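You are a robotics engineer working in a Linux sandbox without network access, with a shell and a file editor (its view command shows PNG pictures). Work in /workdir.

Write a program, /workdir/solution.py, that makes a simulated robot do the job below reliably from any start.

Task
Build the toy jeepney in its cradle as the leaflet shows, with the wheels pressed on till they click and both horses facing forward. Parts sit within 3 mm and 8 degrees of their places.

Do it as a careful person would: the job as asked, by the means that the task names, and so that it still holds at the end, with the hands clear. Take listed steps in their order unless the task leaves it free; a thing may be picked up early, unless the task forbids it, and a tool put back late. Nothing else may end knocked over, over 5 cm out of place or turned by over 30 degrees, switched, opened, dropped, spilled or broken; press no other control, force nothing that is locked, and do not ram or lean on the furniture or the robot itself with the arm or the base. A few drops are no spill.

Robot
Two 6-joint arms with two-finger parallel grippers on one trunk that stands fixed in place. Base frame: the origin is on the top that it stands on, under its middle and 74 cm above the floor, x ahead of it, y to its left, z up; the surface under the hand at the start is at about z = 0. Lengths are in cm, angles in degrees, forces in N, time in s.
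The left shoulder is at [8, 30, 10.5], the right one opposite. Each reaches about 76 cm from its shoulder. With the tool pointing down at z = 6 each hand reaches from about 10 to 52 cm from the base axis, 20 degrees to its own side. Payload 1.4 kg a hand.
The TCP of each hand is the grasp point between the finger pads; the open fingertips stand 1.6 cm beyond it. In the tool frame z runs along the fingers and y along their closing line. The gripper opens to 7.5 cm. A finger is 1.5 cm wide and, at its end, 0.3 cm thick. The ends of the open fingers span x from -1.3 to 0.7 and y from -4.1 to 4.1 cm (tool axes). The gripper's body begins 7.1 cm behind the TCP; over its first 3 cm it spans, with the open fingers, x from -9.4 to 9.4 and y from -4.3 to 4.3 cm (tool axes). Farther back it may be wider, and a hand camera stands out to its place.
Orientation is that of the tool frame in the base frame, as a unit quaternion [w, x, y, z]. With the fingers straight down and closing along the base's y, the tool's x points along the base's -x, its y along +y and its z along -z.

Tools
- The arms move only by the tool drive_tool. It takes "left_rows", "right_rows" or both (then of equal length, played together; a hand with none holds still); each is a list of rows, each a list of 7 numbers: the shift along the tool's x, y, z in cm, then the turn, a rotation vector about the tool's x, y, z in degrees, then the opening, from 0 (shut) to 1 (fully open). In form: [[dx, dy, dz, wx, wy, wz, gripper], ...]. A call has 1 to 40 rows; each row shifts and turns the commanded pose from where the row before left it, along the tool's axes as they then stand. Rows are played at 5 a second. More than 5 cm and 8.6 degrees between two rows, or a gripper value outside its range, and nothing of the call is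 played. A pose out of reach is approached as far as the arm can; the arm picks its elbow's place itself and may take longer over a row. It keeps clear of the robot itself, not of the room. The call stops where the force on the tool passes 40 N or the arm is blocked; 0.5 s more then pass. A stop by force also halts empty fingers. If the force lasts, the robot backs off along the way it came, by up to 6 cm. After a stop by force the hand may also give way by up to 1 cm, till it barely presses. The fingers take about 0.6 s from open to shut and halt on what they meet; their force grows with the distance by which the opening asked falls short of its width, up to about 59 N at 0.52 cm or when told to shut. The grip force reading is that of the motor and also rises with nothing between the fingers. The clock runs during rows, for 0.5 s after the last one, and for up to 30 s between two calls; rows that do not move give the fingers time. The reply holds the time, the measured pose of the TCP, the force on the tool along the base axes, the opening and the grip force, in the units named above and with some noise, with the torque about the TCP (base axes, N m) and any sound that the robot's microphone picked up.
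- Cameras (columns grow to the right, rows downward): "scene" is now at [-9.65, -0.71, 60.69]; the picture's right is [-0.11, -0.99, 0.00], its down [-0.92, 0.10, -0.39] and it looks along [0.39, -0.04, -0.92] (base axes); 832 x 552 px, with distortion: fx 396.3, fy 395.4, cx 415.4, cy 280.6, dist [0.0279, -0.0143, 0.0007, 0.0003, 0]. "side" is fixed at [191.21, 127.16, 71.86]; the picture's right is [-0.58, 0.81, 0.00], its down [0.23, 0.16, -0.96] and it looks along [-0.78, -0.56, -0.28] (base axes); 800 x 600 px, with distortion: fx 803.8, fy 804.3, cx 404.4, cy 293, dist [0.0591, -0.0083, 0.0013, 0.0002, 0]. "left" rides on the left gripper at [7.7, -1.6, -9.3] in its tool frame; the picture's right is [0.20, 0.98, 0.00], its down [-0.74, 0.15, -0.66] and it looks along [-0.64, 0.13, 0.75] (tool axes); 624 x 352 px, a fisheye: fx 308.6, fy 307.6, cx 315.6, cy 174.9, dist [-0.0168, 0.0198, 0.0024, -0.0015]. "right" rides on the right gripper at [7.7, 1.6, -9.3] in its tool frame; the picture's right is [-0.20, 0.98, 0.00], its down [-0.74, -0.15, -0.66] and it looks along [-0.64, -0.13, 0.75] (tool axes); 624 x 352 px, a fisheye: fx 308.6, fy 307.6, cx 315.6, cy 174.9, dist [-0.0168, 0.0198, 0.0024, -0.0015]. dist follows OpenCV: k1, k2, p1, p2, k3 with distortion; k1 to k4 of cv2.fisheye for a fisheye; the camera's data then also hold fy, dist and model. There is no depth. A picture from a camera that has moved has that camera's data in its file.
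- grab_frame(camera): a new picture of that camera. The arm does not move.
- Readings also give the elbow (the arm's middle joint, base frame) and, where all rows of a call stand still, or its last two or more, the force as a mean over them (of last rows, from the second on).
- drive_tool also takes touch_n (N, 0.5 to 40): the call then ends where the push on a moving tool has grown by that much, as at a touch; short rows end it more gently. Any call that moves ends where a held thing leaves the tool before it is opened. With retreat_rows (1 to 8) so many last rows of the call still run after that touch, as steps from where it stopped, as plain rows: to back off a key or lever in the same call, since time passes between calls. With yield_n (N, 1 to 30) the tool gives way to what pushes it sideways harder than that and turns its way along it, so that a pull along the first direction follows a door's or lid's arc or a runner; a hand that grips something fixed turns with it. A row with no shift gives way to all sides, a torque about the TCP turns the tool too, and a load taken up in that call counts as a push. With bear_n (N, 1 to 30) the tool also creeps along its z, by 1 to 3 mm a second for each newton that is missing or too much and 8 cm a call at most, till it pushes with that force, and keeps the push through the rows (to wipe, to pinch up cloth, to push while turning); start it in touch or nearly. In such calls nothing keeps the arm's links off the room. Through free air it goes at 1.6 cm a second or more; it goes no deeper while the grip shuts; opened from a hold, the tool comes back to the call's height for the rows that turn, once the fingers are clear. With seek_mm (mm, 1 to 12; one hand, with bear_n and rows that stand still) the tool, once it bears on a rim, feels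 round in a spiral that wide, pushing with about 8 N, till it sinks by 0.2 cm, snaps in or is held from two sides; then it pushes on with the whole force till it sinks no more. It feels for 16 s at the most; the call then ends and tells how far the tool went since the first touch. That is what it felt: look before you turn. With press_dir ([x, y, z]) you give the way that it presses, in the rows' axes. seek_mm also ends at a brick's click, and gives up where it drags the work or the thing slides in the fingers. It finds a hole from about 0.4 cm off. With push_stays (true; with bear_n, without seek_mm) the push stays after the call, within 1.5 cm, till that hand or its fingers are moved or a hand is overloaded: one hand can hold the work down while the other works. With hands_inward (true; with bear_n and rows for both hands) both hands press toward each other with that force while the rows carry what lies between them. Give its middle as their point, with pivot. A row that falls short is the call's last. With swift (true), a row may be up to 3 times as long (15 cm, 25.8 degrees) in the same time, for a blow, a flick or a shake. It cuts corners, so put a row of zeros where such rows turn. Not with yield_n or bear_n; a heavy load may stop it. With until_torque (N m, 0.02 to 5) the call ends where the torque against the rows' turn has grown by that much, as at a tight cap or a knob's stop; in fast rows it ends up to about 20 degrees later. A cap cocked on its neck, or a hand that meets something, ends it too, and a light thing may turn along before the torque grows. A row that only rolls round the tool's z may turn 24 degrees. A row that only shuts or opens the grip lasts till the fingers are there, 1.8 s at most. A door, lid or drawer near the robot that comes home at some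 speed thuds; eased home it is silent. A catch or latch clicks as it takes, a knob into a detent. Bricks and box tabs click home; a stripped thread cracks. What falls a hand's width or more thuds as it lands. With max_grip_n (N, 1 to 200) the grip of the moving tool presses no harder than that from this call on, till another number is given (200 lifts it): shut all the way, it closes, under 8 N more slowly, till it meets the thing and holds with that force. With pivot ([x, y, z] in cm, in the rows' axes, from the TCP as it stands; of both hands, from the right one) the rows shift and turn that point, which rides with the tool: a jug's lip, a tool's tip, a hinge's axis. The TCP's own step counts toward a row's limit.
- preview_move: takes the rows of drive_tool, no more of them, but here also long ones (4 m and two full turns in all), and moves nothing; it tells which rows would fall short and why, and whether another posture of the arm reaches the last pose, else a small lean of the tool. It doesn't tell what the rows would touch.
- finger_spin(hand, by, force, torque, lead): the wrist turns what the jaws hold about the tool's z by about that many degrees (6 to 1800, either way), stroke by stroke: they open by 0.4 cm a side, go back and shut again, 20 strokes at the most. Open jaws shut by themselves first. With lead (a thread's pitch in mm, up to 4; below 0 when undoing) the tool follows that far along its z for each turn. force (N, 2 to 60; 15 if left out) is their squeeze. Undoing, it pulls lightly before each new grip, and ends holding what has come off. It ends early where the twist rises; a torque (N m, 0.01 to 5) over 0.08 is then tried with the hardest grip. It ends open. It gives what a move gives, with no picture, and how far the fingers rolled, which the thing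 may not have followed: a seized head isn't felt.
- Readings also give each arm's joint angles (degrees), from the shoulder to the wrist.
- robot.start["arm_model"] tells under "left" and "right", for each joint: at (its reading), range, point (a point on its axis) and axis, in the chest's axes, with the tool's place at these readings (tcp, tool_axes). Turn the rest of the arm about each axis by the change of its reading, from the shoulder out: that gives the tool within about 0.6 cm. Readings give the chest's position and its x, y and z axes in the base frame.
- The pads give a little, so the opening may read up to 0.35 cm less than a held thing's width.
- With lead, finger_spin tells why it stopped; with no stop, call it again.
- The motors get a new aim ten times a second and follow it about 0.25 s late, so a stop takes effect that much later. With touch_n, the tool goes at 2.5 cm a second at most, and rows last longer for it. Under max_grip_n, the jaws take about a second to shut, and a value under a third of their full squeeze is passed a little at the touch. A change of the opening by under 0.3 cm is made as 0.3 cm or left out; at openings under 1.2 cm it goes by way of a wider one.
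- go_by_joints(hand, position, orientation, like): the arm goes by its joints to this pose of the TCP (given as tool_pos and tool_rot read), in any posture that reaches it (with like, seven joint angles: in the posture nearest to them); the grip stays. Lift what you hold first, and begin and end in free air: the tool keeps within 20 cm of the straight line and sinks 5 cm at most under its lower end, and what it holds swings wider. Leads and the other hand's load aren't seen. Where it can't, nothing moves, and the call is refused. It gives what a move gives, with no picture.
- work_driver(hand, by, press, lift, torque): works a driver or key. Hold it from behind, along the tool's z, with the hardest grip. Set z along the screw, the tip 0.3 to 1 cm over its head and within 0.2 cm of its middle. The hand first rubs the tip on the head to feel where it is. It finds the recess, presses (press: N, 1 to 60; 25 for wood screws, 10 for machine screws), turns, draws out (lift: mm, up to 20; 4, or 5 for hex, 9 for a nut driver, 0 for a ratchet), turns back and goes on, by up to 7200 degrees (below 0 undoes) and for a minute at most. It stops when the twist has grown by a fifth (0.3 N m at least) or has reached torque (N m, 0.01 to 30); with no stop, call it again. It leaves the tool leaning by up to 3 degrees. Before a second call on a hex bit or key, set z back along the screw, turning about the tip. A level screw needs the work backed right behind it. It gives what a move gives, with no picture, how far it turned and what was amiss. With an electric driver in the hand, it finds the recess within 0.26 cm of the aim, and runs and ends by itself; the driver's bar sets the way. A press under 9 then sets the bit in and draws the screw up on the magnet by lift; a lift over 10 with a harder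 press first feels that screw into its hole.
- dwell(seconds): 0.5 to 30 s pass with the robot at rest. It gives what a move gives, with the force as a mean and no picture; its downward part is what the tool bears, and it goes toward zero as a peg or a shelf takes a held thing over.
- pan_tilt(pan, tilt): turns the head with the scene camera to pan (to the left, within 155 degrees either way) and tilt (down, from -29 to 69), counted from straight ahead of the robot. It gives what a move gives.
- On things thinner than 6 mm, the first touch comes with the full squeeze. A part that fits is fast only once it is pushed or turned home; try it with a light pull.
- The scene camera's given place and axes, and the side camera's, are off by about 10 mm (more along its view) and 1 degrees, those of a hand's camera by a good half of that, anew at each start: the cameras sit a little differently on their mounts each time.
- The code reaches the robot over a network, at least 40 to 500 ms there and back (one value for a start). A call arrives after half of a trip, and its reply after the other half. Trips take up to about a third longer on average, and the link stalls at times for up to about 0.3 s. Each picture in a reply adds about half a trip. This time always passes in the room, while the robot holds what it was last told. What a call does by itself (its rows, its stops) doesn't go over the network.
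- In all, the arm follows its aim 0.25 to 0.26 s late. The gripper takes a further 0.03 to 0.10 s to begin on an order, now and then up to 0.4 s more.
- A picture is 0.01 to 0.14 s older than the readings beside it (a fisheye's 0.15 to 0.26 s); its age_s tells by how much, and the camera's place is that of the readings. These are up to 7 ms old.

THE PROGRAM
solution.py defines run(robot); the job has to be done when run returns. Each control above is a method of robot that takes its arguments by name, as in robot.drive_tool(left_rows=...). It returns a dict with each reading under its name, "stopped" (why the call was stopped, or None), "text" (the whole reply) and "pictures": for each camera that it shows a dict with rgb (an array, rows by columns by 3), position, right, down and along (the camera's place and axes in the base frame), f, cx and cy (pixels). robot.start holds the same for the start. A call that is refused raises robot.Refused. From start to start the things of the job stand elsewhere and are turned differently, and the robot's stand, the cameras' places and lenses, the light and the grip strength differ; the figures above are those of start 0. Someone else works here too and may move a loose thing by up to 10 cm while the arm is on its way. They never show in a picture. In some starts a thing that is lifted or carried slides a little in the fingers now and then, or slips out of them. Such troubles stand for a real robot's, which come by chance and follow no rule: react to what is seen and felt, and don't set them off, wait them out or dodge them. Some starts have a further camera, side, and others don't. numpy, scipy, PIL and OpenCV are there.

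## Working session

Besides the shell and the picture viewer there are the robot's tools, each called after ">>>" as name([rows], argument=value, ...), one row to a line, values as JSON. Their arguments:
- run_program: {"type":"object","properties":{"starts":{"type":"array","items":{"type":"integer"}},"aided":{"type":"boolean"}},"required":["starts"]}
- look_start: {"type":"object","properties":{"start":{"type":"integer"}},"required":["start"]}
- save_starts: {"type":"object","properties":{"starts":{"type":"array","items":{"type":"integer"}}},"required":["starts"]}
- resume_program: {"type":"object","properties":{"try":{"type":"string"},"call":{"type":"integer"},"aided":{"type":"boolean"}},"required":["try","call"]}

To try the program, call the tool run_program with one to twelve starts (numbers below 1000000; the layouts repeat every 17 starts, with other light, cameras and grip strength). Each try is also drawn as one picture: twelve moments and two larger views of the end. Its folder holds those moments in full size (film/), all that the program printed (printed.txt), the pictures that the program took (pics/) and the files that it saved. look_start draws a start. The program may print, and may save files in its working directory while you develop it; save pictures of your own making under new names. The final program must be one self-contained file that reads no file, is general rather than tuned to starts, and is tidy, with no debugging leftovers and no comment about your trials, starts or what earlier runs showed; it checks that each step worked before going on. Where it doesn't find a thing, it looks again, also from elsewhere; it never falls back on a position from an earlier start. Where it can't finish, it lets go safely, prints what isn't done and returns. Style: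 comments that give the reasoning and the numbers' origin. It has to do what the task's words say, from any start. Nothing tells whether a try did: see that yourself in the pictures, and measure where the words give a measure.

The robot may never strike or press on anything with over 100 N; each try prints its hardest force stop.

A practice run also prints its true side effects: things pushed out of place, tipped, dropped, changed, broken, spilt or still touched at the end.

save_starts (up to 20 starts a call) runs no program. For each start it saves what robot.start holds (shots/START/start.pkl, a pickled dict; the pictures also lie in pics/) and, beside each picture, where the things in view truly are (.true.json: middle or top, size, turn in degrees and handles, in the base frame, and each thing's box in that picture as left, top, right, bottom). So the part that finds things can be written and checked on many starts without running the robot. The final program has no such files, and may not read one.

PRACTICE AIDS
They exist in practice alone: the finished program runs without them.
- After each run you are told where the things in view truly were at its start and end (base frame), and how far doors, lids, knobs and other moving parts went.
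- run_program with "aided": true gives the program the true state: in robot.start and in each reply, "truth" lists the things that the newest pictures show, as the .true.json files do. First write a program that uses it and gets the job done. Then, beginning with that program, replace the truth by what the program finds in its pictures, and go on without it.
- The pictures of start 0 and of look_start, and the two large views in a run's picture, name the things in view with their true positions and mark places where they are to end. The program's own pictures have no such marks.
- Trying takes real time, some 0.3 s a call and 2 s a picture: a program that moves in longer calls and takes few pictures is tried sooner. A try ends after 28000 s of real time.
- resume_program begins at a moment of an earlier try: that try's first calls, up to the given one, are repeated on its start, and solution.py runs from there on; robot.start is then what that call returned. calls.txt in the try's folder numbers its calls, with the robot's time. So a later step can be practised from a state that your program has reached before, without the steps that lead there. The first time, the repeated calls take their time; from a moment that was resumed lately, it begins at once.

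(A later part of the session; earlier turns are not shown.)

```bash
cd /workdir && cat src/j_planner.py src/g_plan.py
```

```text
# ----------------------------------------------------------------------------------------------
# Planning the next move of a part: straight to its seat, or by way of one or two stops, where
# it gets another grip or another hand. Costs are in about the risk of a tilt of 40 degrees.
# ----------------------------------------------------------------------------------------------
Move = collections.namedtuple("Move", "cost part hand grip width skew opening seat")

# Beyond the reach of a square grip, the fingers may close askew: the part then leans over and turns
# on the spot (degrees) into line with the pads. A slot lets it lean, but its board would turn too.
SKEWS = sorted((abs(lean) / 4 + abs(turn) / 8, lean, turn)
               for lean in (0, -8, 8, -16, 16) for turn in (0, -5, 5, -10, 10, -20, 20, -30, 30, -45, 45))
TURN_IN_SLOT, STOP_COST = 10, 5
SIGHT = np.array([-0.6, 0, 0.8])        # from the hand's camera to the pads, in the tool frame
# The cost of standing a part upright on the table, where it may tip over.
TOP_HEAVY = {"wheel": 4, "panel": 4, "windscreen": 4, "horse": 3}


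class Planner:
    def __init__(self, world, part, without=(), keep_off=(), failed=()):
        """`without` are things taken to be gone; stops are to be far from the places `keep_off`;
        grips and stops like those of the `failed` moves are dearer."""
        self.world, self.part, self.without, self.keep_off = world, part, [part, *without], keep_off
        self.grips, self.hands = Grips(part), list(world.hands.values())
        self.spaces = [Space(world, hand, OPEN, self.without, other_parked=True) for hand in self.hands]
        self.grips.keep_clear_of([thing for thing in world.things if thing.known and thing.holder is part])
        self.take, self.skew, self.opening = map(np.array, zip(*map(self.takes, self.spaces)))
        self.shunned, self.failed = np.zeros(self.take.shape), [move for move in failed if move.part is part]
        for move in self.failed:
            unlike = np.linalg.norm((self.grips.pose - move.grip) * (3, 3, 3, 1), axis=(1, 2))
            self.shunned[self.hands.index(move.hand)] += 3 * ramp(unlike, 3, 1)
        self.take = self.take + self.shunned * (not isinstance(part.holder, Hand))

    def costs(self, space, T, spare=SPARE_TO_TAKE, way_out=LIFT):
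        return pose_costs(space, T @ self.grips.pose, self.grips.width, self.grips.width + spare, way_out)

    def takes(self, space):
        """For each grip, the cost of taking the part where it is, and the skew and opening for that."""
        grips, part = self.grips, self.part
        cost, skews, openings = np.full(len(grips.cost), np.inf), grips.pose.copy(), grips.width.copy()
        if isinstance(part.holder, Hand):
            cost[0] = 0 if part.holder is space.hand else np.inf
            return cost, skews, openings
        X = part.pose @ grips.pose
        # In a slot, the part has to lean about its foot, or it would push the board along.
        lever = (X[:, 2] @ np.r_[PAD, 1] - part.pose[2, 3] - 0.4) * (part.holder is not None)
        for extra, lean, turn in SKEWS[:1] if part.kind == "wheel" else SKEWS:
            if part.holder is not None:
                extra += abs(turn) / 3 if abs(turn) <= TURN_IN_SLOT else np.inf
            # What costs much more than the best take can't win, not even if it spares a stop.
            i = np.flatnonzero((np.minimum(cost, cost.min() + STOP_COST + 3) > extra + grips.cost) & (X[:, 2, 2] < -0.3))
            if len(i):
                skew = skewed(X[i], lean, turn, lever[i])
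                spare = SPARE_TO_TAKE + np.hypot(lean, turn) / 14 + np.round(2 * lever[i] * np.sin(abs(lean) * DEG), 1)
                opening = np.minimum(grips.width[i] + spare, OPEN)
                new = extra + grips.cost[i] + pose_costs(space, X[i] @ skew, grips.width[i], opening, LIFT)
                for k in np.flatnonzero(new < cost[i]):
                    if not extra or straddles(part.shape, grips.pose[i[k]] @ skew[k], opening[k]):
                        cost[i[k]], skews[i[k]], openings[i[k]] = new[k], skew[k], opening[k]
        return cost, skews, openings

    def leaves(self, seat):
        """For each hand and grip, the cost of setting the part into the seat."""
        strays = [(thing.shape, thing.pose) for thing in self.world.things
                  if thing.known and thing.holder is None and thing not in self.without and thing.kind in FACES]
        swept = np.vstack([apply(shift(out * way_out_of(seat)) @ seat_pose(seat), self.part.shape.skin) for out in (0, 0.7, 1.4)])
        if gaps(swept, np.zeros(len(swept)), strays).min() < 0.6:
            return np.full(self.take.shape, np.inf)
        return self.grips.best_in_family(self.poor_view(seat) + np.array([
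            self.costs(space, seat_pose(seat), SPARE_TO_LEAVE, way_out_of(seat)) for space in self.spaces]))

    def poor_view(self, seat):
        """A camera that looks level can't tell how far the part is from a slot or a peg below it.
        That is worst for a bench, which has to meet two pegs at once."""
        sight = (seat_pose(seat) @ self.grips.pose)[:, 2, :3] @ SIGHT
        weight = 0 if seat.holder is None else {"wheel": 0, "bench": 10}.get(self.part.kind, 5)
        return weight * ramp(-sight, 0.5, 0.1)

    def best(self, total, seat):
        h, k = np.unravel_index(total.argmin(), total.shape)
        return Move(total[h, k], self.part, self.hands[h], self.grips.pose[k], self.grips.width[k],
                    self.skew[h, k], self.opening[h, k], seat)

    def next_move(self, seat):
        """Close to the arm's foot, the camera may find room only if the horse goes in at a slant.
        It then rights itself; it would stay leaning beyond 12 degrees."""
        if self.part.kind == "horse" and np.isinf(self.leaves(seat).min()):
            slants = [pose(rot([lean * DEG, 0, turn * DEG])) for lean in (-8, 8) for turn in (0, -4, 4)]
            seat = min((seat._replace(slant=slant) for slant in slants), key=lambda seat: self.leaves(seat).min())
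        leave = self.leaves(seat) + self.shunned
        direct = self.best(self.take + leave, seat)
        if direct.cost < STOP_COST + 2 or np.isinf(leave.min()):
            return direct
        return min(direct, self.to_stop(leave), key=lambda move: move.cost)

    def to_stop(self, leave=0):
        """The best move to a stop, if it costs `leave` to finish with each hand and grip."""
        move = self.best(self.take + np.inf, None)
        for crowded in (False, True):
            if np.isinf(move.cost) and np.isfinite(self.take.min()):
                move = self.to_one_of(self.slot_stops() + self.table_stops(crowded), leave)
        return move

    def to_one_of(self, stops, leave):
        """Stops on the table are first rated as if it were bare, and in full only once they seem best."""
        if not stops:
            return self.best(self.take + np.inf, None)
        stops, extra = [stop for stop, _ in stops], STOP_COST + np.array([cost for _, cost in stops], float)
        for move in self.failed:
            extra += [2 * (np.linalg.norm((seat_pose(stop) - seat_pose(move.seat))[:3, 3]) < 2) for stop in stops]
        bare = [Space(self.world, hand, OPEN, self.world.things, other_parked=True) for hand in self.hands]

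        def rate(stop, spaces):
            return [self.costs(space, seat_pose(stop)) for space in spaces]
        exact = np.array([stop.holder is not None for stop in stops])
        work = np.array([rate(stop, self.spaces if full else bare) for stop, full in zip(stops, exact)], np.float32)
        unseen = np.array([[self.poor_view(stop)] for stop in stops], np.float32)
        while True:
            down, up = self.grips.best_in_family(work + unseen), work + self.grips.cost
            last = extra + (up + leave).min((1, 2))
            by_way_of = down + last[:, None, None]
            onward = np.minimum(last, extra + (up + by_way_of.min(0)).min((1, 2)))
            total = self.take + down + onward[:, None, None]
            first = total.min((1, 2)).argmin()
            k = (up[first] + by_way_of).min((1, 2)).argmin() if exact[first] and onward[first] < last[first] else first
            if exact[k] or np.isinf(total[first].min()):
                return self.best(total[first], stops[first])
            work[k], exact[k] = rate(stops[k], self.spaces), True

    def wanted_free(self, place):
        return any(np.linalg.norm(place[:2] - spot[:2]) < 10 + self.part.shape.radius for spot in self.keep_off)

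    def slot_stops(self):
        """Empty slots in the boards, either way round. All are as wide, so a panel also stands on end
        in a windscreen's, and a horse stands in any."""
        kind, stops = self.part.kind, []
        for board in (thing for thing in self.world.things if thing.known and thing.kind.endswith("board")):
            others = [(thing.shape, thing.pose) for thing in self.world.things
                      if thing.known and thing not in (board, self.part)]
            for slot_kind, T, _ in board_slots(1 if board.kind == "left board" else -1):
                ways = [np.eye(4)] * (slot_kind == kind)
                if (slot_kind, kind) == ("windscreen", "panel"):
                    ways = [flat(0, 0, np.pi / 2) @ resting(kind, (0, turn, 0)) for turn in (-90, 90)]
                if kind == "horse" and slot_kind in ("windscreen", "sign", "panel"):
                    ways = [flat(0, 0, np.pi / 2 * (slot_kind != "panel"))]
                place = apply(board.pose @ T, [(0, 0, 0.5)])
                if gaps(place, np.zeros(1), others)[0] > 0.8 and not self.wanted_free(place[0]):
                    stops += [(Seat(board, T @ flat(0, 0, yaw) @ way, LIFT), 1) for way in ways for yaw in (0, np.pi)]
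        return stops

    def stances(self):
        """The ways of leaving the part on the table, with their costs. One that has tumbled may have
        to be turned over by stages; and at a pinch it is let go of just as it hangs, from close above."""
        part = self.part
        turns = [((0, 0, 0), TOP_HEAVY.get(part.kind, 0))] + [((0, 90, 0), 3)] * (part.kind == "bench")
        if part.kind == "wheel" or part.tumbled:
            turns += [(turn, 1) for turn in TUMBLED.get(part.kind, ())]
        stances = [(resting(part.kind, turn), cost) for turn, cost in turns]
        if isinstance(part.holder, Hand):
            hanging = rotvec(rot([0, np.pi, 0]) @ part.local[:3, :3]) / DEG
            stances.append((shift(0.6 * UP) @ resting(part.kind, hanging), 15))
        return stances

    def table_stops(self, crowded):
        """Poses on bare table, in the best spots for each hand and for both together. On a crowded
        table more spots are tried, and with less room round them."""
        world, bodies, kind = self.world, self.world.bodies([self.part]), self.part.kind
        spots = np.array([(x, y, 1.0) for x in np.arange(-30, 70, 2) for y in np.arange(-50, 100, 2)])
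        spots = spots[world.on_table(spots, 3) & (gaps(spots, np.zeros(len(spots)), bodies) > 2.5)]
        spots = spots[[not self.wanted_free(spot) for spot in spots]]
        elbow_room = cKDTree(np.vstack([apply(T, shape.skin) for shape, T in bodies])).query(spots)[0]
        # A hand works best 25 to 42 cm from its foot, and in front of the head's pole.
        awkward = np.array([np.maximum(np.abs(np.linalg.norm(spots - hand.links.foot, axis=1) - 33.5) - 8.5, 0)
                            for hand in self.hands]) + np.maximum(5 - spots[:, 0], 0)
        chosen = []
        for weights, count in (((0.5, 0), 5), ((0.5, 0.5), 16 if crowded else 3)):
            merit = np.minimum(elbow_room, 12) - weights @ awkward
            for _ in range(min(count, len(spots))):
                chosen.append(merit.argmax())
                merit[np.linalg.norm(spots - spots[chosen[-1]], axis=1) < 5] -= 3
        skin, yaws = self.part.shape.skin[::3], np.arange(0, 360, 24) * DEG

        def comes_down_freely(T):
            swept = np.vstack([apply(T, skin) + up * UP for up in (0, 3.5)])
            return gaps(swept, np.zeros(len(swept)), bodies).min() > (1 if crowded else 2)
        poses = [(flat(*spots[k, :2], yaw) @ stance, cost) for k in set(chosen) for stance, cost in self.stances()
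                 for yaw in (yaws[:1] if kind == "wheel" and abs(stance[2, 1]) > 0.99 else yaws)]
        return [(Seat(None, T, LIFT), cost) for T, cost in poses if comes_down_freely(T)]


# ----------------------------------------------------------------------------------------------
# A part beyond the reach of any grip is drawn nearer. With the hand rolled on its side and nearly
# level, the shut fingers reach 7 cm farther than a grip does. On a flat top they would only slide,
# as they rub no harder than the table: their sloping underside has to lie on a far edge.
# ----------------------------------------------------------------------------------------------
CELL, CELLS = 0.2, 45       # height maps: cm a cell, and cells to either side of the part's middle
GRID = np.stack(np.meshgrid(*[np.arange(-CELLS, CELLS + 1) * CELL] * 2, 0, indexing="ij"), -1)[:, :, 0]


def height_map(shape, T):
    rays = unit(GRID.reshape(-1, 3) - 1000 * UP)
    depth = shape.cast(apply(inv(T), 1000 * UP), rays @ T[:3, :3])[0]
    return np.maximum(1000 + depth * rays[:, 2], 0).reshape(GRID.shape[:2])


def resting_heights(heights, R):
    """Over each cell: the height of the tool point at which the shut fingers, turned by R, touch
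    the part, and where (x, y) they touch it."""
    ring = np.concatenate([np.linspace(a, b, 25) for a, b in itertools.pairwise([(0, -1), (0, 1), (1, 1), (1, -1), (0, -1)])])
    points = np.vstack([np.c_[0.54 + (back - 0.54) * ring[:, 0], outer * ring[:, 1], np.full(len(ring), z)] @ R.T
                        for z in np.arange(1.6, -3, -0.08) for back, _, outer in [finger_section(z)]])
    points = points[np.argsort(points[:, 2])]
    cells, lowest = np.unique(np.rint(points[:, :2] / CELL).astype(int), axis=0, return_index=True)
    padded, n = np.pad(heights, CELLS), len(heights)
    touching = np.array([padded[i:i + n, j:j + n] - z for (i, j), z in zip(cells + CELLS, points[lowest, 2])], np.float32)
    return touching.max(0), GRID[..., :2] + cells[touching.argmax(0)] * CELL


def chance_of_holding(resting_at, contact, way):
    """For each cell, the chance that the part follows a pull along `way`. The fingers should rise
    squarely along the pull, also if they come down 0.4 cm off, should have no drop beside them, and
    should pull in line with the part's middle. The weights come from a friction model of the parts."""
    slope = np.stack(np.gradient(cv2.blur(resting_at, (3, 3)), CELL), -1)
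    rise = slope @ way
    square = rise / (np.linalg.norm(slope, axis=2) + 1e-6)
    merit = (1.3 * square + minimum_filter(square, 5).clip(0, 1) + 3 * minimum_filter(rise, 5).clip(0, 0.25)
             - 1.4 * np.minimum(resting_at - minimum_filter(resting_at, 5), 1)
             - 0.45 * np.abs(contact @ (way[1], -way[0])) - 0.3 * np.maximum(contact @ way, 0))
    return ((minimum_filter(rise, 3) > 0.12) & (minimum_filter(square, 3) > 0.4)) / (1 + np.exp(0.2 - merit))


def plan_drag(world, hand, part, tried):
    """How many cm nearer the part is likely to come, the tool's pose in the part's frame, and the
    shift to make. It shuns the spots (part's frame) that have been `tried`."""
    middle = apply(part.pose, part.shape.centre)
    frame = flat(*middle[:2], np.arctan2(*(middle - hand.links.foot)[1::-1]))     # x points away from the arm
    heights, skin = height_map(part.shape, inv(frame) @ part.pose), apply(part.pose, part.shape.skin)
    pulls = []
    for turn in np.arange(-60, 61, 15) * DEG:
        way = -np.array([np.cos(turn), np.sin(turn), 0])
        free = [gaps(skin + cm * frame[:3, :3] @ way, np.zeros(len(skin)), world.obstacles([part])).min() > 0.8
                for cm in range(2, 10)]
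        length = 1 + np.argmin([*free, False])
        pulls += [length * way] * int(length > 2)
    fresh = np.ones(heights.shape)
    for spot in tried:
        fresh *= 1 - 0.4 * ramp(np.linalg.norm((GRID - apply(inv(frame) @ part.pose, spot))[..., :2], axis=2), 2.5, 1)
    options = []
    for tilt, roll in itertools.product(range(50, 76, 5), (-105, -90, -75, -60, -30, 0, 30, 60, 75, 90, 105)):
        R = hand.links.forward([0, 0, np.pi / 2, (90 - tilt) * DEG, 0, roll * DEG])[0][0, :3, :3]
        resting_at, contact = resting_heights(heights, R)
        for pull in pulls:
            gain = -pull[0] * chance_of_holding(resting_at, contact, unit(pull[:2])) * fresh
            i, j = np.nonzero(gain > 0.5)
            X = np.tile(pose(R), (len(i), 1, 1))
            X[:, :3, 3] = np.c_[GRID[i, j, :2], resting_at[i, j]]
            room = hand.postures(shift(1.5 * UP) @ frame @ X)[1]
            gain = gain[i, j] * (1 - 0.25 * ramp(room, 8 * DEG, 0)) * (room > 2 * DEG)
            options += [(gain[k], frame @ X[k], frame[:3, :3] @ pull) for k in np.argsort(-gain)[:6:2] if gain[k]]
    space, balls = Space(world, hand, 0, [part], other_parked=True), hand_balls(0, 0)
    for gain, X, pull in sorted(options, key=lambda option: -option[0]):
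        q, room = hand.postures(np.array([shift(share * pull) @ X for share in np.linspace(0, 1, 6)]))
        lies_on_it = gaps(apply(shift(0.3 * UP) @ X, balls[:, :3]), balls[:, 3], [(part.shape, part.pose)]).min() < 0
        if room.min() > 1 * DEG and space.clearance(q).min() > 0.45 and not lies_on_it:
            return gain, inv(part.pose) @ X, pull
    return 0, None, None


# ----------------------------------------------------------------------------------------------
# Room to move. The arm is a set of balls, and paths are sought among postures that keep clear.
# ----------------------------------------------------------------------------------------------
FAR = 4.0                           # clearances beyond this are of no interest
FOLDS = np.array([(0, 85, 78), (-20, 90, 80), (-37, 104, 82)]) * DEG     # shoulder, elbow, pitch; the hand is high
RANDOM = np.random.default_rng(0)
# The leaflet stands at the table's back edge; the wall rises there.
# Till the leaflet is found, all the room behind the jeepney is shunned.
WALL_BEHIND = Shape([box(11, 60, -150, 150, 0, 100, ANY)])
BEHIND_JEEPNEY = Shape([prism([(17, 0), (60, 0), (60, 28), (31, 28)], 1, -32, 26, ANY), box(37, 60, -150, 150, 0, 100, ANY)])


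def finger_section(z):
    """The back edge (x) and the inner and outer faces (y) of the hull round a finger."""
    return [np.interp(-z, (-1.6, 6.0), ends) for ends in ((-0.8, -9.8), (0, 0.2), (0.29, 2.4))]


@functools.lru_cache(maxsize=64)
def hand_balls(width, camera_side):
    """Rows of (x, y, z, radius) in the tool frame. The farther from the tips, the more to spare."""
    balls = []
    for z in (1.45, 1.05, 0.6, 0.1, -0.5, -1.2, -2.0, -3.0, -4.1, -5.4):
        back, inner, outer = finger_section(z)
        r = (outer - inner) / 2
        balls += [(x, s * (width / 2 + inner + r), z, r + 0.04 * (1.45 - z)) for s in SIDES
                  for x in np.linspace(back + 1.8 * r, 0.54 - r, 3 if z > -2.5 else 4)]
    slides = max(4.3, width / 2 + 2.6) - 1.2
    balls += [(x, y, -7.2, 1.7) for x in (-8.6, -5.9, -3.2, -0.5) for y in np.linspace(-slides, slides, 4)]
    balls += [(x, y, -8.6, 1.8) for x in (-8.1, -0.5) for y in (-3.1, 0, 3.1)]
    balls += [(-4.4, 0, z, 3.6) for z in (-11, -14, -17, -20)]
    balls += [(x, camera_side * (x + 1.5) / 5.8, -12.1 + 0.23 * x, 1.0) for x in (0.5, 2.3, 4.1, 5.9)]
    return np.array(balls + [(8.4, camera_side * 1.7, -10.2, 1.7), (8.9, camera_side * 1.8, -11.2, 1.9)])


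def arm_balls(hand, q, width, load=None):
    """Centres (postures x balls x 3) and radii of the whole arm; `load` is points in the tool frame."""
    T, joints, swing_axis = hand.links.forward(q + hand.bias(hand.q))
    balls = hand_balls(round(width, 1), np.sign(hand.camera.local[1, 3]))
    if load is not None:
        balls = np.vstack([balls, np.c_[load, np.zeros(len(load))]])
    centres = [balls[:, :3] @ T[:, :3, :3].transpose(0, 2, 1) + T[:, None, :3, 3],
               joints[:, 3:] + np.array([4, 7.5])[:, None] * swing_axis[:, None]]
    for link, shares in enumerate([(0.6, 0.8, 1), (0.2, 0.4, 0.6, 0.8, 1)]):
        centres.append(joints[:, link, None] + np.array(shares)[:, None] * np.diff(joints, axis=1)[:, link, None])
    return apply(twist(hand.errors[12:18]), np.concatenate(centres, 1)), np.r_[balls[:, 3], 3.8, 3.8, [5.0] * 8]


def clear_of_itself(hand, q, width):
    """Twice the room between the hand and its own upper arm, which is known better than other gaps.
    The camera touches that arm 3.7 cm from its axis; the robot halts the gripper 4.9 cm from it."""
    T, joints, _ = hand.links.forward(q)
    balls = hand_balls(round(width, 1), np.sign(hand.camera.local[1, 3]))
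    P = balls[:, :3] @ T[:, :3, :3].transpose(0, 2, 1) + (T[:, :3, 3] - joints[:, 0])[:, None]
    axis = unit(joints[:, 1] - joints[:, 0])[:, None]
    away = np.linalg.norm(P - axis * np.clip((P * axis).sum(2, keepdims=True), 0, UPPER_ARM), axis=2)
    return 2 * (away - balls[:, 3] - np.r_[np.full(len(balls) - 6, 5.3), [4.0] * 6]).min(1)


def gaps(P, radii, bodies):
    """How far balls stay from the bodies."""
    gap = np.full(len(P), FAR)
    lo, hi = P.min(0) - FAR - radii.max(), P.max(0) + FAR + radii.max()
    for shape, T in bodies:
        centre = apply(T, shape.centre)
        if (centre + shape.radius < lo).any() or (centre - shape.radius > hi).any():
            continue
        local = apply(inv(T), P)
        outside = np.abs(local - shape.centre) - (shape.hi.max(0) - shape.centre)
        near = np.flatnonzero(np.maximum(np.maximum(outside[:, 0], outside[:, 1]), outside[:, 2]) - radii < gap)
        for part in np.array_split(near, len(near) // 4000 + 1):
            gap[part] = np.minimum(gap[part], shape.distance(local[part]) - radii[part])
    return gap


class Space:
    """Where one arm may go at this opening, with the thing that it holds, among the other things."""

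    def __init__(self, world, hand, width, without=(), other_parked=False):
        held = [t for t in world.things if t.known and t.chain[0].holder is hand and t.chain[0] not in without]
        self.hand, self.width = hand, width
        self.load = np.vstack([apply(inv(hand.pose) @ t.pose, t.shape.skin) for t in held]) if held else None
        self.bodies = world.obstacles([*without, *held])
        self.bodies += [(shape, t.pose) for kind, shape in (("leaflet", WALL_BEHIND), ("chassis", BEHIND_JEEPNEY))
                        for t in world.things if t.placed and t.kind == kind][:1]
        other = next(h for h in world.hands.values() if h is not hand)
        centres, radii = arm_balls(other, (other.parking if other_parked else other.q)[None], OPEN)
        self.other = cKDTree(centres[0, radii > 0.9])

    def clearance(self, q):
        centres, radii = arm_balls(self.hand, np.atleast_2d(q), self.width, self.load)
        gap = gaps(centres.reshape(-1, 3), np.tile(radii, len(centres)), self.bodies).reshape(len(centres), -1)
        big = radii > 0.9
        to_other = self.other.query(centres[:, big], distance_upper_bound=15)[0] - radii[big] - 7
        return np.c_[gap, to_other, centres[..., 2] - radii, clear_of_itself(self.hand, q, self.width)].min(1)

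    def postures_near(self, poses):
        """Postures for the poses; a joint that would pass its limit stays short of it."""
        links = self.hand.links
        return np.clip(self.hand.postures(np.array(poses))[0], links.low + 0.04, links.high - 0.04)

    def exits(self, q):
        """Postures through which to leave q: raised, drawn back along the fingers, or folded up."""
        T = self.hand.pose_at(q)
        inward = unit((self.hand.links.foot - T[:3, 3]) * (1, 1, 0))
        poses = [shift(up * UP + back * inward) @ T for up in (2.5, 6, 11) for back in (0, up / 2)]
        poses += [T @ shift(0, 0, -back) for back in (4, 9)]
        return [*self.postures_near(poses), *(np.r_[q[0], fold, 0, q[5]] for fold in FOLDS)]

    def side_exits(self, q):
        """More of them: raised to any side, or folded up with the hand rolled."""
        sides = [(np.cos(a), np.sin(a), 2) for a in np.arange(0, 360, 60) * DEG]
        poses = [shift(np.multiply(side, far)) @ self.hand.pose_at(q) for side in sides for far in (1.2, 3.5)]
        return [*self.postures_near(poses), *(np.r_[q[0], fold, 0, roll * DEG] for fold in FOLDS for roll in (-90, 0, 90))]

    def route(self, start, goal, margin):
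        """Postures close together from start to goal, and their clearances; None if there is no way.
        Near either end, the margin shrinks to what that end has."""
        ends = np.array([start, goal])
        at_ends, places = self.clearance(ends), self.hand.links.forward(ends)[0][:, :3, 3]

        @functools.lru_cache(maxsize=None)
        def leg(i, j):
            q = np.linspace(nodes[i], nodes[j], int(cost[i, j] / 1.5) + 2)
            away = np.linalg.norm(self.hand.links.forward(q)[0][:, None, :3, 3] - places, axis=2)
            need = np.minimum(margin, (at_ends - 0.1 + 0.2 * away).min(1))
            if self.hand.links.room(q).min() < min(0, self.hand.links.room(ends).min()) - 0.01:
                return None
            if (self.clearance(q[::4]) < need[::4]).any():
                return None
            clear = self.clearance(q)
            return (q, clear) if (clear >= need).all() else None

        nodes = ends
        for exits in (self.exits, self.side_exits, lambda q: np.repeat(self.exits(q), 3, 0) + RANDOM.normal(0, 0.3, (33, 6))):
            more = np.vstack([exits(q) for q in ends])
            more = more[(self.hand.links.room(more) > 0.02) & (self.clearance(more) > min(margin, at_ends.min() - 0.1))]
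            nodes = np.vstack([nodes, more])
            leg.cache_clear()
            cost = np.linalg.norm((nodes[:, None] - nodes) * (45, 45, 35, 25, 20, 15), axis=2) + 2
            while True:
                total, before = dijkstra(cost, indices=1, return_predecessors=True)
                if np.isinf(total[0]):
                    break
                i, legs = 0, []
                while i != 1 and leg(i, before[i]):
                    legs.append(leg(i, before[i]))
                    i = before[i]
                if i == 1:
                    return [np.concatenate(part) for part in zip(*legs)]
                cost[i, before[i]] = cost[before[i], i] = np.inf
        return None
```

```bash
cd /workdir && cat src/c_vision.py | sed -n 95,296p
```

```text
        gain = np.clip(200 / np.percentile(table, 80), 0.75, 1.35) if len(table) > 100 else 1
        self.image = (picture["rgb"] * gain * balance).astype(np.float32)
        self.classes = {0: colour_classes(self.image)}

    def suits(self, pixels, colours, blur=0):
        if blur not in self.classes:
            self.classes[blur] = cv2.blur(self.classes[0], (2 * blur + 1, 2 * blur + 1))
        x, y = np.moveaxis(np.clip(pixels + 0.5, 0, self.size - 1).astype(int), -1, 0)
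        return self.classes[blur][y, x, colours] / np.float32(255)

    def colours(self, pixels):
        return cv2.remap(self.image, pixels.astype(np.float32), None, cv2.INTER_LINEAR,
                         borderMode=cv2.BORDER_REPLICATE)


def cast(scene, rays):
    """For each ray: distance, index in the scene, colour class and normal of what it meets."""
    n = len(rays)
    depth, who, colour, normal = np.full(n, 1e3), np.full(n, -1), np.full(n, TABLE), np.zeros((n, 3))
    for index, (shape, T) in enumerate(scene):
        centre = apply(T, shape.centre)
        along = rays @ centre
        i = np.flatnonzero((centre @ centre - along ** 2 < shape.radius ** 2) & (along > -shape.radius))
        if len(i):
            d, face = shape.cast(inv(T)[:3, 3], rays[i] @ T[:3, :3])
            nearer = d < depth[i]
            i, face = i[nearer], face[nearer]
            depth[i], who[i], colour[i] = d[nearer], index, shape.colour[face]
            normal[i] = shape.normal[face] @ T[:3, :3].T
    return depth, who, colour, normal


class Edges:
    """Points on the edges of a scene's first thing that should show, about `gap` pixels apart."""

    def __init__(self, lens, scene, gap, most=400):
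        shape, T = scene[0]
        facing = shape.normal @ inv(T)[:3, 3] > shape.offset
        one, other = facing[shape.face1], facing[shape.face2]
        shown = np.where(shape.smooth, one != other, one | other)
        A, B = apply(T, shape.a[shown]), apply(T, shape.b[shown])
        ends = np.r_[0, np.cumsum(np.linalg.norm(unit(A) - unit(B), axis=1) * lens.focal[0])]
        gap = max(gap, ends[-1] / (3 * most))
        marks = np.arange(gap / 2, ends[-1], gap)
        k = np.searchsorted(ends, marks) - 1
        P = A[k] + (B - A)[k] * ((marks - ends[k]) / np.diff(ends)[k])[:, None]
        pixels = lens.project(P)
        normal = unit(lens.project(P + 0.01 * unit(B - A)[k]) - pixels) @ QUARTER_TURN
        keep = lens.shows(pixels) & (P[:, 2] > 1)
        P, pixels, normal = P[keep], pixels[keep], normal[keep]

        # Rays just either side tell whether an edge is hidden, and which colours meet at it.
        def beside(offset):
            hits = cast(scene, lens.rays(np.vstack([pixels - offset * normal, pixels + offset * normal])))
            return (h.reshape(2, len(pixels), *h.shape[1:]) for h in hits)
        depth, who, colour, face = beside(0.7)
        distance = np.linalg.norm(P, axis=1)
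        slack = 0.2 + distance / 200
        own = (who == 0) & (np.abs(depth - distance) < slack)
        step = (colour[0] != colour[1]) | ((face[0] * face[1]).sum(1) < 0.8) | (np.ptp(depth, axis=0) > 2 * slack)
        keep = own.any(0) & (depth.min(0) > distance - slack) & step
        self.points, pixels, normal, colour = apply(inv(T), P[keep]), pixels[keep], normal[keep], colour[:, keep]

        # Creases may not show at all, thin stripes blur and chrome takes any colour: they count less.
        _, _, farther, _ = beside(2.5)
        self.plain = colour[0] != colour[1]
        broad = (farther == colour).all(0) & ~np.isin(colour, (CHROME, ANY)).any(0)
        self.trust = np.where(self.plain, np.where(broad, 1, 0.35), 0.12)
        self.length = self.trust.sum() * gap
        colour[(colour == TABLE) & (colour[::-1] == FINGER)] = LIGHT    # the room may be behind a finger
        if (shape.colour == CHROME).all():
            glints = (colour == CHROME) & (colour[::-1] == TABLE)
            colour[glints], colour[glints[::-1]] = GLINT, BARE
        self.pixels, self.normal, self.colour = pixels, normal, colour
        self.flow = lens.flow(T, self.points)
        self.across = np.einsum("na,nak->nk", self.normal, self.flow)

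    def doubt(self, cov):
        """How far (px) the edges may be off for this covariance of the pose."""
        return np.sqrt(np.einsum("nak,kl,nal->", self.flow, cov, self.flow) / len(self.flow))

    def find(self, view, reach):
        """For each point, the offset (px) and quality (0..1) of the best edge within `reach`."""
        offsets = np.arange(-reach - 1.5, reach + 1.6, 0.5)
        line = self.pixels[:, None] + offsets[:, None] * self.normal[:, None]
        profile = sum(view.colours(line + side * (self.normal @ QUARTER_TURN)[:, None]) for side in (-1.5, 0, 1.5)) / 3
        change = profile[:, 4:] - profile[:, :-4] + profile[:, 3:-1] - profile[:, 1:-3]
        strength = np.linalg.norm(change, axis=2) / 1.5
        before, here, after = strength[:, :-2], strength[:, 1:-1], strength[:, 2:]
        offsets, line = offsets[3:-3], line[:, 3:-3]
        peak = offsets + 0.25 * (before - after) / np.minimum(before - 2 * here + after, -1e-6)
        quality = ((here >= before) & (here > after)) / (1 + ((10 + 0.06 * profile[:, 3:-3].mean(2)) / (here + 1e-6)) ** 2)

        # The right colours have to lie on the right sides, and black is darker than all else.
        (aa, ab), (ba, bb) = [[view.suits(line + side * self.normal[:, None], colour[:, None])
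                               for side in (-2, 2)] for colour in self.colour]
        quality *= (0.1 + np.sqrt(aa * bb)) * np.where(aa - ab + bb - ba < -0.1, 0.1, 1)
        dark = np.isin(self.colour, (BLACK, FINGER)).astype(int)
        quality *= np.where((dark[0] - dark[1])[:, None] * change[:, 1:-1].sum(2) < 0, 0.1, 1)
        best = np.arange(len(line)), (quality * np.exp(-(offsets / reach) ** 2)).argmax(1)
        return np.clip(peak[best], -reach, reach), quality[best]


def presence(view, scene):
    """The share of the first thing's pixels that look more like it than like what is behind it.
    This needs no sharp edges. It is a half if too little shows to tell: chrome takes any colour,
    and in the hand's shadow all colours may be as dark as black."""
    shape, T = scene[0]
    P = apply(T, shape.centre + (shape.hi.max(0) - shape.centre) * np.random.default_rng(0).uniform(-0.9, 0.9, (400, 3)))
    P = P[view.shows(view.project(P)) & (P[:, 2] > 1)]
    (_, who, own, _), behind = cast(scene, unit(P)), cast(scene[1:], unit(P))[2]
    if len(P) < 60:
        return 0.5
    pixels = view.project(P)
    telling = (view.colours(pixels[None])[0].max(1) > 35) | (own == BLACK) | np.isin(behind, (BLACK, FINGER))
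    use = (who == 0) & (own != behind) & ~np.isin(own, (CHROME, ANY)) & telling
    rival = view.suits(pixels, np.where(behind == TABLE, BARE, behind))
    return np.mean((view.suits(pixels, own) > np.maximum(rival - 0.1, 0.3))[use]) if use.sum() >= 60 else 0.5


def lettering(view, T):
    """How well the face of a sign at T shows its word upright, and how well upside down.
    The word is 4.4 by 0.65 cm and is compared at 20 px a cm."""
    ink = cv2.putText(np.zeros((60, 400), np.uint8), "PALENGKE", (8, 52), cv2.FONT_HERSHEY_SIMPLEX, 2, 255, 8)
    x, y, w, h = cv2.boundingRect(ink)
    word = np.pad(cv2.resize(ink[y:y + h, x:x + w], (88, 13), interpolation=cv2.INTER_AREA), 3)
    word, face = cv2.GaussianBlur(word.astype(np.float32), (0, 0), 1.2), np.sign(inv(T)[0, 3])
    grid = np.stack(np.meshgrid(face * np.arange(-52, 53), np.arange(40, 11, -1)), -1) / 20
    dark = -view.colours(view.project(apply(T, np.insert(grid, 0, 0.33 * face, axis=2))))[..., 1]
    return [cv2.matchTemplate(np.rot90(dark, k).copy(), word, cv2.TM_CCOEFF_NORMED).max() for k in (0, 2)]


def rough_step(view, scene, cov, rng):
    """Searches within `cov` for the step that best brings the colours to their sides of the edges.
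    Gives the step, its merit (0..1) and the width (px) of the edges that were used."""
    edges = Edges(view, scene, 3, most=130)
    use = edges.plain
    if use.sum() < 6:
        return np.zeros(6), 0, 0
    pixels, normal, flow, (inner, outer) = edges.pixels[use], edges.normal[use], edges.flow[use], edges.colour[:, use]
    blur = int(np.clip(min(edges.doubt(cov) / 3, pixels.std(0).mean() / 5), 1, 5))
    mean, spread, stiffness = np.zeros(6), 2 * cov, np.linalg.inv(cov)
    for count in (400, 150, 150, 150, 150):
        steps = np.vstack([mean, mean + rng.standard_normal((count, 6)) @ np.linalg.cholesky(spread).T])
        moved = pixels + (steps @ flow.reshape(-1, 6).T).reshape(len(steps), -1, 2)
        merit = (view.suits(moved - (blur + 0.5) * normal, inner, blur) *
                 view.suits(moved + (blur + 0.5) * normal, outer, blur)) @ edges.trust[use] / edges.trust[use].sum()
        best = steps[np.argsort(0.001 * ((steps @ stiffness) * steps).sum(1) - merit)[:20]]
        mean, spread = best.mean(0), 0.8 * np.cov(best.T) + 0.2 * spread
    return best[0], merit.max(), blur


class Match:
    """The pose of a scene's first thing, which is expected there within the covariance `cov`."""
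    LEAST = 10          # edge points needed to say anything
    EDGE_ERROR = 0.6    # px; neighbouring points share their errors, so at most 40 count in full

    def __init__(self, view, scene, cov):
        (shape, start), others = scene[0], scene[1:]
        self.pose, self.score, self.length = start, 0, 0
        edges = Edges(view, scene, 3)
        if len(edges.pixels) < self.LEAST:
            return
        doubt, rng, scale = edges.doubt(cov), np.random.default_rng(0), 1
        if edges.length < 15 + 4 * doubt:       # a scrap of a thing fits in too many places
            return
        while doubt * scale > 2.5:
            step, _, blur = rough_step(view, [(shape, self.pose)] + others, cov * scale ** 2, rng)
            self.pose, scale = self.pose @ twist(step), min(scale / 3, 1.5 * blur / doubt)

        # Rounded edges and errors of the shapes come to about 0.5 mm, which is a pixel at 14 cm.
        stiffness = np.linalg.inv(cov)
        coarse = np.clip(14 / np.median(np.linalg.norm(apply(start, edges.points), axis=1)), 1, 2)
        for reach in coarse * np.array((5, 3.5, 2.5) if doubt > 1.2 else (3.5, 2.5)):
            if self.pose is not start:
                edges = Edges(view, [(shape, self.pose)] + others, 3)
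            if len(edges.pixels) < self.LEAST:
                return
            offset, quality = edges.find(view, reach)
            weight = quality * np.sqrt(edges.trust)
            weight *= min(1, 40 / (weight.sum() + 1e-9)) / (coarse * self.EDGE_ERROR) ** 2
            so_far, step = untwist(inv(start) @ self.pose), np.zeros(6)
            for _ in range(5):
                robust = weight / (1 + (3 * (offset - edges.across @ step) / reach) ** 2) ** 2
                self.info = (edges.across.T * robust) @ edges.across
                step = np.linalg.solve(self.info + stiffness, edges.across.T @ (robust * offset) - stiffness @ so_far)
            self.pose = self.pose @ twist(step)
        fits = quality * np.exp(-((offset - edges.across @ step) / coarse) ** 2 / 2)
        self.step = untwist(inv(start) @ self.pose)
        self.surprise = np.sqrt(self.step @ stiffness @ self.step)      # in standard deviations
        self.score = np.average(fits, weights=edges.trust)
        self.length = edges.length

    @property
    def evidence(self):
        """Edges that are laid anywhere on a busy picture score up to about 0.25."""
        return (self.score - 0.25) * np.sqrt(self.length)

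    @property
    def amount(self):
        """How much of the picture it explains. A wrong pose may score well by hiding most of its edges."""
        return (self.score - 0.25) * self.length
```

```bash
cd /workdir && cat src/b_kit.py | sed -n 1,141p; sed -n 1,80p src/e_belief.py | grep -n "def \|class " ; sed -n 60,135p src/e_belief.py
```

```text
# ----------------------------------------------------------------------------------------------
# The kit, as measured from close pictures. Each part's frame has the jeepney's front towards -x
# and z = 0 at its underside; a wheel's origin is its middle, with the hub towards +y.
# ----------------------------------------------------------------------------------------------
SIDES = (-1, 1)
DECK, RAIL_TOP, WALL = 4.78, 5.49, 0.23
AXLES_X, AXLE_Z, AXLE_TIP, COLLAR = (-8.9, 7.1), 3.0, 5.4, 4.33
BOARD_TOP = 0.8


def chassis_solids():
    solids = [box(-12.57, 12.3, -4.17, 4.17, 3.65, DECK, BLACK),
              box(-13.36, -12.76, -4.46, 4.46, 3.5, 4.4, CHROME),      # bumper
              box(12.3, 13.38, -1.72, 1.72, 3.75, 3.95, CHROME),        # rear step
              box(-11.55, 11.37, -2.6, 2.6, 0, 1.94, WOOD),            # cradle
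              box(-11.55, 11.37, -2.6, 2.6, 1.94, 3.65, ANY)]
    solids += socket(-4.39, 0, 0.47, 3.17, WALL, DECK, RAIL_TOP, BLACK)
    for s in SIDES:
        solids += socket(4.19, s * 3.55, 7.61, 0.47, WALL, DECK, RAIL_TOP, BLACK, flush=s)
        for x in AXLES_X:
            solids += [box(x - 0.7, x + 0.7, s * 2.6, s * 4.2, 2.28, 3.65, BLACK),
                       rod((x, AXLE_Z), 0.57, 1, s * 4.2, s * COLLAR, CHROME),
                       rod((x, AXLE_Z), 0.26, 1, s * COLLAR, s * AXLE_TIP, CHROME, 0.22, 8)]
    for peg in [(2.2, 1.95), (2.2, -1.95), (9.2, 1.95), (9.2, -1.95), (-10.6, 0), (-6.8, 0)]:
        solids += [rod(peg, 0.29, 2, DECK, 5.39, WOOD, sides=10), rod(peg, 0.29, 2, 5.39, 5.62, WOOD, 0.18, 10)]
    return solids


def board_slots(side):
    """Kind, place and half opening of the slots in the parts board on that side of the chassis."""
    def slot(kind, x, y, degrees, z, half):
        return kind, flat(x, side * y, degrees * DEG, z), half
    hub_out = 0 if side > 0 else 180
    return [slot("wheel", -8.5, -4.0, hub_out, 3.0, (1.76, 0.84)), slot("wheel", 0, -4.0, hub_out, 3.0, (1.76, 0.84)),
            slot("panel", -4.0, 4.0, 0, BOARD_TOP, (7.66, 0.49)),
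            slot("horse", 9.55, 4.8, 90 * side, BOARD_TOP, (0.48, 1.04)),
            slot("windscreen" if side > 0 else "sign", 9.5, -3.0, 0, BOARD_TOP, (0.5, 3.2 if side > 0 else 2.74))]


def board_solids(side):
    solids = [box(-12.42, 12.42, -6.43, 6.43, 0, BOARD_TOP, WOOD)]
    for _, T, half in board_slots(side):
        solids += socket(*T[:2, 3], *half, WALL, BOARD_TOP, 1.52, WOOD, WOOD)
    return solids


def bonnet_solids():
    solids = [box(-3.47, 3.57, -2.73, 2.73, 0, 3.31, RED), box(-3.63, -3.47, -1.49, 1.49, 0.53, 2.9, ANY)]
    for s in SIDES:
        solids += [box(-2.86, 2.71, s * 2.73, s * 5.59, 0.78, 1.02, YELLOW),
                   rod((s * 2.16, 2.2), 0.47, 0, -3.75, -3.47, CHROME)]
        solids += socket(-1.79, s * 1.6, 1.02, 0.51, 0.2, 3.31, 4.0, RED)
    return solids


def roof_solids():
    solids = [box(-8.94, 8.94, -4.29, 4.29, 0.54, 1.16, BLUE), box(-2.54, 5.3, -1.96, 1.96, 1.16, 2.87, WOOD)]
    solids += [box(x - 0.14, x + 0.14, -1.98, 1.98, 1.16, 2.89, BLACK) for x in (-0.81, 3.64)]
    solids += socket(-7.08, 0, 0.47, 2.73, WALL, 1.16, 1.74, BLUE)
    for s in SIDES:
        solids += [box(-8.59, 9.0, s * 4.04, s * 4.3, 0, 0.54, YELLOW),
                   box(-5.65, 8.29, s * 3.83, s * 4.17, 1.16, 1.62, mirroring(BLUE, CHROME))]
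    return solids


def panel_solids():
    painted = [DECAL, CHROME, DECAL, CHROME, CHROME, CHROME]        # on the broad faces only
    bands = [(0, 0.8, CHROME), (0.8, 2.55, painted), (2.55, 3.18, CHROME), (5.47, 6.17, YELLOW)]
    return [box(-7.46, 7.46, -0.33, 0.33, *band) for band in bands] + \
           [box(x - 0.25, x + 0.25, -0.33, 0.33, 3.18, 5.47, CHROME) for x in (-7.21, -3.6, 0, 3.6, 7.21)]


def windscreen_solids():
    return [box(-0.33, 0.33, -3.03, 3.03, 0, 3.61, RED), box(-0.33, 0.33, -3.03, 3.03, 5.65, 6.15, RED),
            box(-0.1, 0.1, -2.7, 2.7, 3.61, 5.65, ANY)] + \
           [box(-0.33, 0.33, y - 0.18, y + 0.18, 3.61, 5.65, CHROME) for y in (-2.85, 0, 2.85)]


def wheel_solids():
    shoulders = [rod((0, 0), 2.18, 1, s * 0.5, s * 0.67, BLACK, 1.92, 24) for s in SIDES]
    return [rod((0, 0), 2.18, 1, -0.5, 0.5, BLACK, sides=24), *shoulders,
            rod((0, 0), 1.33, 1, 0.67, 0.7, YELLOW, sides=16), rod((0, 0), 0.79, 1, 0.7, 0.73, CHROME)]


def horse_solids():
    outlines = [[(-1.05, 0.55), (-0.6, 0.55), (-0.6, 1.4), (-1.05, 1.4)],      # forelegs
                [(0.5, 0.55), (0.9, 0.55), (0.9, 1.4), (0.5, 1.4)],            # hind legs
                [(-1.05, 1.4), (0.9, 1.4), (0.9, 2.35), (-1.05, 2.35)],        # body
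                [(-1.05, 2.35), (-0.3, 2.35), (-0.9, 3.52), (-1.12, 2.8)],     # neck
                [(-1.7, 2.9), (-1.45, 2.6), (-1.12, 2.8), (-0.9, 3.52)],       # head
                [(0.9, 1.8), (1.38, 1.25), (1.42, 1.55), (0.9, 2.25)]]         # tail
    return [box(-0.9, 0.9, -0.38, 0.38, 0, 0.55, CHROME)] + [prism(o, 1, -0.29, 0.29, CHROME) for o in outlines]


SHAPES = {kind: Shape(solids) for kind, solids in {
    "chassis": chassis_solids(), "left board": board_solids(1), "right board": board_solids(-1),
    "bonnet": bonnet_solids(), "roof": roof_solids(), "panel": panel_solids(),
    "windscreen": windscreen_solids(), "horse": horse_solids(), "wheel": wheel_solids(),
    "bench": [box(-4.97, 4.97, -0.78, 0.78, 0, 1.23, WOOD), box(-4.91, 4.91, -0.74, 0.74, 1.23, 2.12, GREEN)],
    "sign": [box(-0.33, 0.33, -2.56, 2.56, 0, 2.59, CREAM)],
    "leaflet": [prism([(-9.65, 0), (9.65, 0), (5.6, 26.5), (5.3, 26.5)], 1, -21, 21, PAPER)],
}.items()}


# The ways (rotation vectors, degrees) in which a part can lie, besides standing upright.
TUMBLED = {"wheel": [(90, 0, 0), (-90, 0, 0)], "sign": [(0, 90, 0)], "windscreen": [(0, 90, 0)], "panel": [(90, 0, 0)],
           "horse": [(90, 0, 0), (-90, 0, 0), (0, -105, 0), (0, 69, 0), (0, 140, 0)], "bench": [(90, 0, 0), (180, 0, 0)],
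           "bonnet": [(0, 170.5, 0), (0, 90, 0), (0, -84, 0)]}


def resting(kind, degrees):
    """The pose of a part that lies on the table over the origin, turned by this rotation vector."""
    shape, R = SHAPES[kind], rot(np.array(degrees) * DEG)
    middle = R @ shape.centre
    return pose(R, (-middle[0], -middle[1], -(shape.a @ R[2]).min()))


# The robot's own bodies that show in pictures: the fingers' slides, an arm's foot, the head's pole.
SLIDES = Shape([box(-9.0, 0.6, -4.5, 4.5, -9.0, -6.2, FINGER)])
FOOT = Shape([box(-3.8, 3.8, -10.2, 10.2, 0, 0.6, FINGER), rod((0, 0), 5.2, 2, 0.6, 14, FINGER)])
POLE = Shape([rod((0, 0), 4.6, 2, 0, 4.5, ANY), rod((0, 0), 3.4, 2, 4.5, 11, FINGER),
              prism([(-3, -2), (1.5, -2), (1.5, 2), (-3, 2)], 2, 11, 66, FINGER,
                    [(-17, -2), (-12, -2), (-12, 2), (-17, 2)])])


OPEN = 7.5
PAD = np.array([-0.1, 0, 0.9])      # the point between the pads, near their tips, that goes on a part


def hand_shape(width):
    """Both fingers in the tool frame: wedges with a straight front edge at +x."""
    sections = [(1.6, -0.68, 0, 0.29), (-1.04, -2.92, 0.06, 0.73), (-4.7, -6.25, 0.3, 2.25), (-6.6, -8.6, 0.3, 2.6)]
    solids = []
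    for s in SIDES:
        rings = [[(x, s * (width / 2 + y)) for x, y in ((0.54, inner), (0.54, outer), (back, outer), (back, inner))]
                 for _, back, inner, outer in sections]
        solids += [prism(rings[k], 2, sections[k][0], sections[k + 1][0], FINGER, rings[k + 1]) for k in range(3)]
    return Shape(solids)
7:def spread(cm, degrees):
11:class Belief:
14:    def __init__(self):
17:    def enrol(self, member, count):
22:    def rewrite(self, slot, rows, noise):
28:    def between(self, a, b):
34:    def doubt(self, rows):
37:    def learn(self, rows, cov, step, info):
47:class Thing:
50:    def __init__(self, belief, kind):
56:    def chain(self):
61:    def placed(self):
66:    def known(self):
70:    def pose(self):
74:    def tumbled(self):
77:    def locate(self):
    @property
    def placed(self):
        """It has a pose, even if only the one where it was last seen."""
        return self.chain[0].local is not None

    @property
    def known(self):
        return self.placed and not any(link.lost for link in self.chain)

    @property
    def pose(self):
        return self.local if self.holder is None else self.holder.pose @ self.local

    @property
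    def tumbled(self):
        return bool(self.pose[2, 2] < 0.8)

    def locate(self):
        T, rows = (np.eye(4), np.zeros((6, Belief.SIZE))) if self.holder is None else self.holder.locate()
        rows = adjoint(inv(self.local)) @ rows
        rows[:, self.slot] += np.eye(6)
        return T @ self.local, rows

    def nudge(self, step):
        if self.local is not None:
            self.local = self.local @ twist(step)

    def noise(self, sigma):
        """The covariance, in its own axes, for these deviations along its holder's axes.
        A thing in a hand turns about the pads."""
        turn = adjoint(inv(self.local) @ shift(PAD if isinstance(self.holder, Hand) else self.local[:3, 3]))
        return turn @ np.diag(sigma ** 2) @ turn.T

    def put(self, holder, local, sigma):
        """Forgets what was known and starts afresh."""
        self.holder, self.local, self.lost = holder, local, False
        self.belief.rewrite(self.slot, np.zeros((6, Belief.SIZE)), self.noise(sigma))

    def hand_to(self, holder, sigma):
        """Changes the holder; the thing stays where it is, within `sigma`."""
        self.local, rows = self.locate() if holder is None else self.belief.between(holder, self)
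        self.holder = holder
        self.belief.rewrite(self.slot, rows, self.noise(sigma))

    def gripped_by(self, hand, grip, sigma):
        """The pads centre the thing and turn it into line with them; the rest of its pose stays."""
        kept, (T, rows) = np.array([1, 0, 1, 0, 1, 0]), self.belief.between(hand, self)
        off = untwist(shift(-PAD) @ T @ grip @ shift(PAD))
        self.holder, self.local, self.handled = hand, shift(PAD) @ twist(kept * off) @ shift(-PAD) @ inv(grip), True
        rows = adjoint(inv(self.local) @ shift(PAD)) @ np.diag(kept) @ adjoint(shift(-PAD) @ T) @ rows
        self.belief.rewrite(self.slot, rows, self.noise(sigma))

    def turn(self, T):
        """It is where it was thought to be, but turned in a way that its outline doesn't show."""
        self.local = self.local @ T
        self.belief.rewrite(self.slot, adjoint(inv(T)) @ np.eye(Belief.SIZE)[self.slot], 0)

    def fall(self):
        """It has left the fingers and lies somewhere below them."""
        T = self.pose
        self.holder, self.local, self.lost = None, shift(-apply(T, self.shape.a)[:, 2].min() * UP) @ T, True

    def loosen(self, sigma):
        self.belief.cov[self.slot, self.slot] += self.noise(sigma)


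class Hand:
    """Where the fingers truly are, given the joint readings. The errors are those of the joints'
    zeros, their sag under gravity, the arm's foot, and a rest that changes with the posture."""
    DRIFT = spread(0.08, 0.2)
    MASSES = np.array([1.3, 1.0, 0.7, 0.8]) * 0.098     # upper arm, forearm, wrist, hand; N m per cm

    def __init__(self, belief, model):
        self.belief, self.links = belief, Linkage(model)
        self.slot = belief.enrol(self, 24)
        self.errors, self.q, self.width = np.zeros(24), None, None
```

```bash
cd /workdir && cat t100.py; cat dumps.py; cat t105.py; cat ed.py; cat sol_main.py; cat build.py
```

```text
# half-turn discrimination in the looks before a grip
from looks import *
import re
for d in sorted(glob.glob('runs/018_*'))+sorted(glob.glob('runs/014_*')):
    part=None; out=[]
    for l in open(d+'/log.txt'):
        w=l.split()
        if 'MOVE' in w: part=w[w.index('MOVE')+1]
        if 'gripped' in w: part=None
        if len(w)>3 and w[3]=='look' and part in('bonnet','roof') and os.path.exists(f'{d}/o{int(w[0]):04d}.pkl'):
            v,sc=view_of(f'{d}/o{int(w[0]):04d}.pkl'); sc,kinds=scene_of(sc)
            if part not in kinds: continue
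            i=kinds.index(part); sh,T=sc[i]; oth=sc[:i]+sc[i+1:]; cov=np.diag(spread((.25,.1,.1),(.5,.5,1))**2)
            ms=[Match(v,[(sh,T@X)]+oth,cov) for X in (np.eye(4),flat(0,0,np.pi))]
            out.append(f"{part[0]}{w[0]} {ms[0].score:.2f}/{ms[1].score:.2f}({ms[0].amount-ms[1].amount:.0f})")
    print(d[5:],' '.join(out),flush=True)
from load import *
def dump(name,run='018'):
    s,n=name.split('_'); return pickle.load(open(f'/tmp/rp/{run}_start{s}_{n}.pkl','rb'))
def ck(name,k,run='018'): return pickle.load(open(f'/workdir/runs/{run}_start{name}/ck_{k}.pkl','rb'))[0]
from dumps import *
B=ck('136',10); W=B.world
for t in W.things:
    if t.known and t.holder is None: print(t.kind,t.pose[:2,3].round(1),round(yaw_of(t.pose)/DEG))
P=Planner(W,B.roof); print('take',P.take.min(1),'leave',P.leaves(B.seats[B.roof]).min(1)); t=time.time(); print(P.to_stop(P.leaves(B.seats[B.roof])).cost,time.time()-t)
print([h.parking/DEG for h in W.hands.values()],[h.links.foot for h in W.hands.values()])
for cr in (False,True): print(len(P.table_stops(cr)))
def sub(f,a,b,n=1):
    f='/workdir/src/'+[x for x in __import__('os').listdir('/workdir/src') if x.startswith(f)][0] if len(f)==1 else f
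    s=open(f).read(); assert s.count(a)>=1,(f,a); assert n!=1 or s.count(a)==1,(f,a,s.count(a)); open(f,'w').write(s.replace(a,b))
import sys,os; sys.path.insert(0,'/workdir')
os.environ['OMP_NUM_THREADS']=os.environ['OPENBLAS_NUM_THREADS']='1'
import devrun,load
from devrun import *
cv2.setNumThreads(1)
def run(robot):
    devrun.STOP_IF_LOST=True; main(robot,None,115)
"""src/*.py -> one self-contained file without the trace lines"""
import glob,re,sys,ast
text=''.join(open(f).read() for f in sorted(glob.glob('/workdir/src/*.py')))
text=re.sub(r'^ *trace\(.*\)\n','',text,flags=re.M); ast.parse(text); assert 'trace("' not in text
open(sys.argv[1] if len(sys.argv)>1 else '/workdir/solution.py','w').write(text); print(text.count('\n'),'lines; longest',max(map(len,text.split('\n'))))
```

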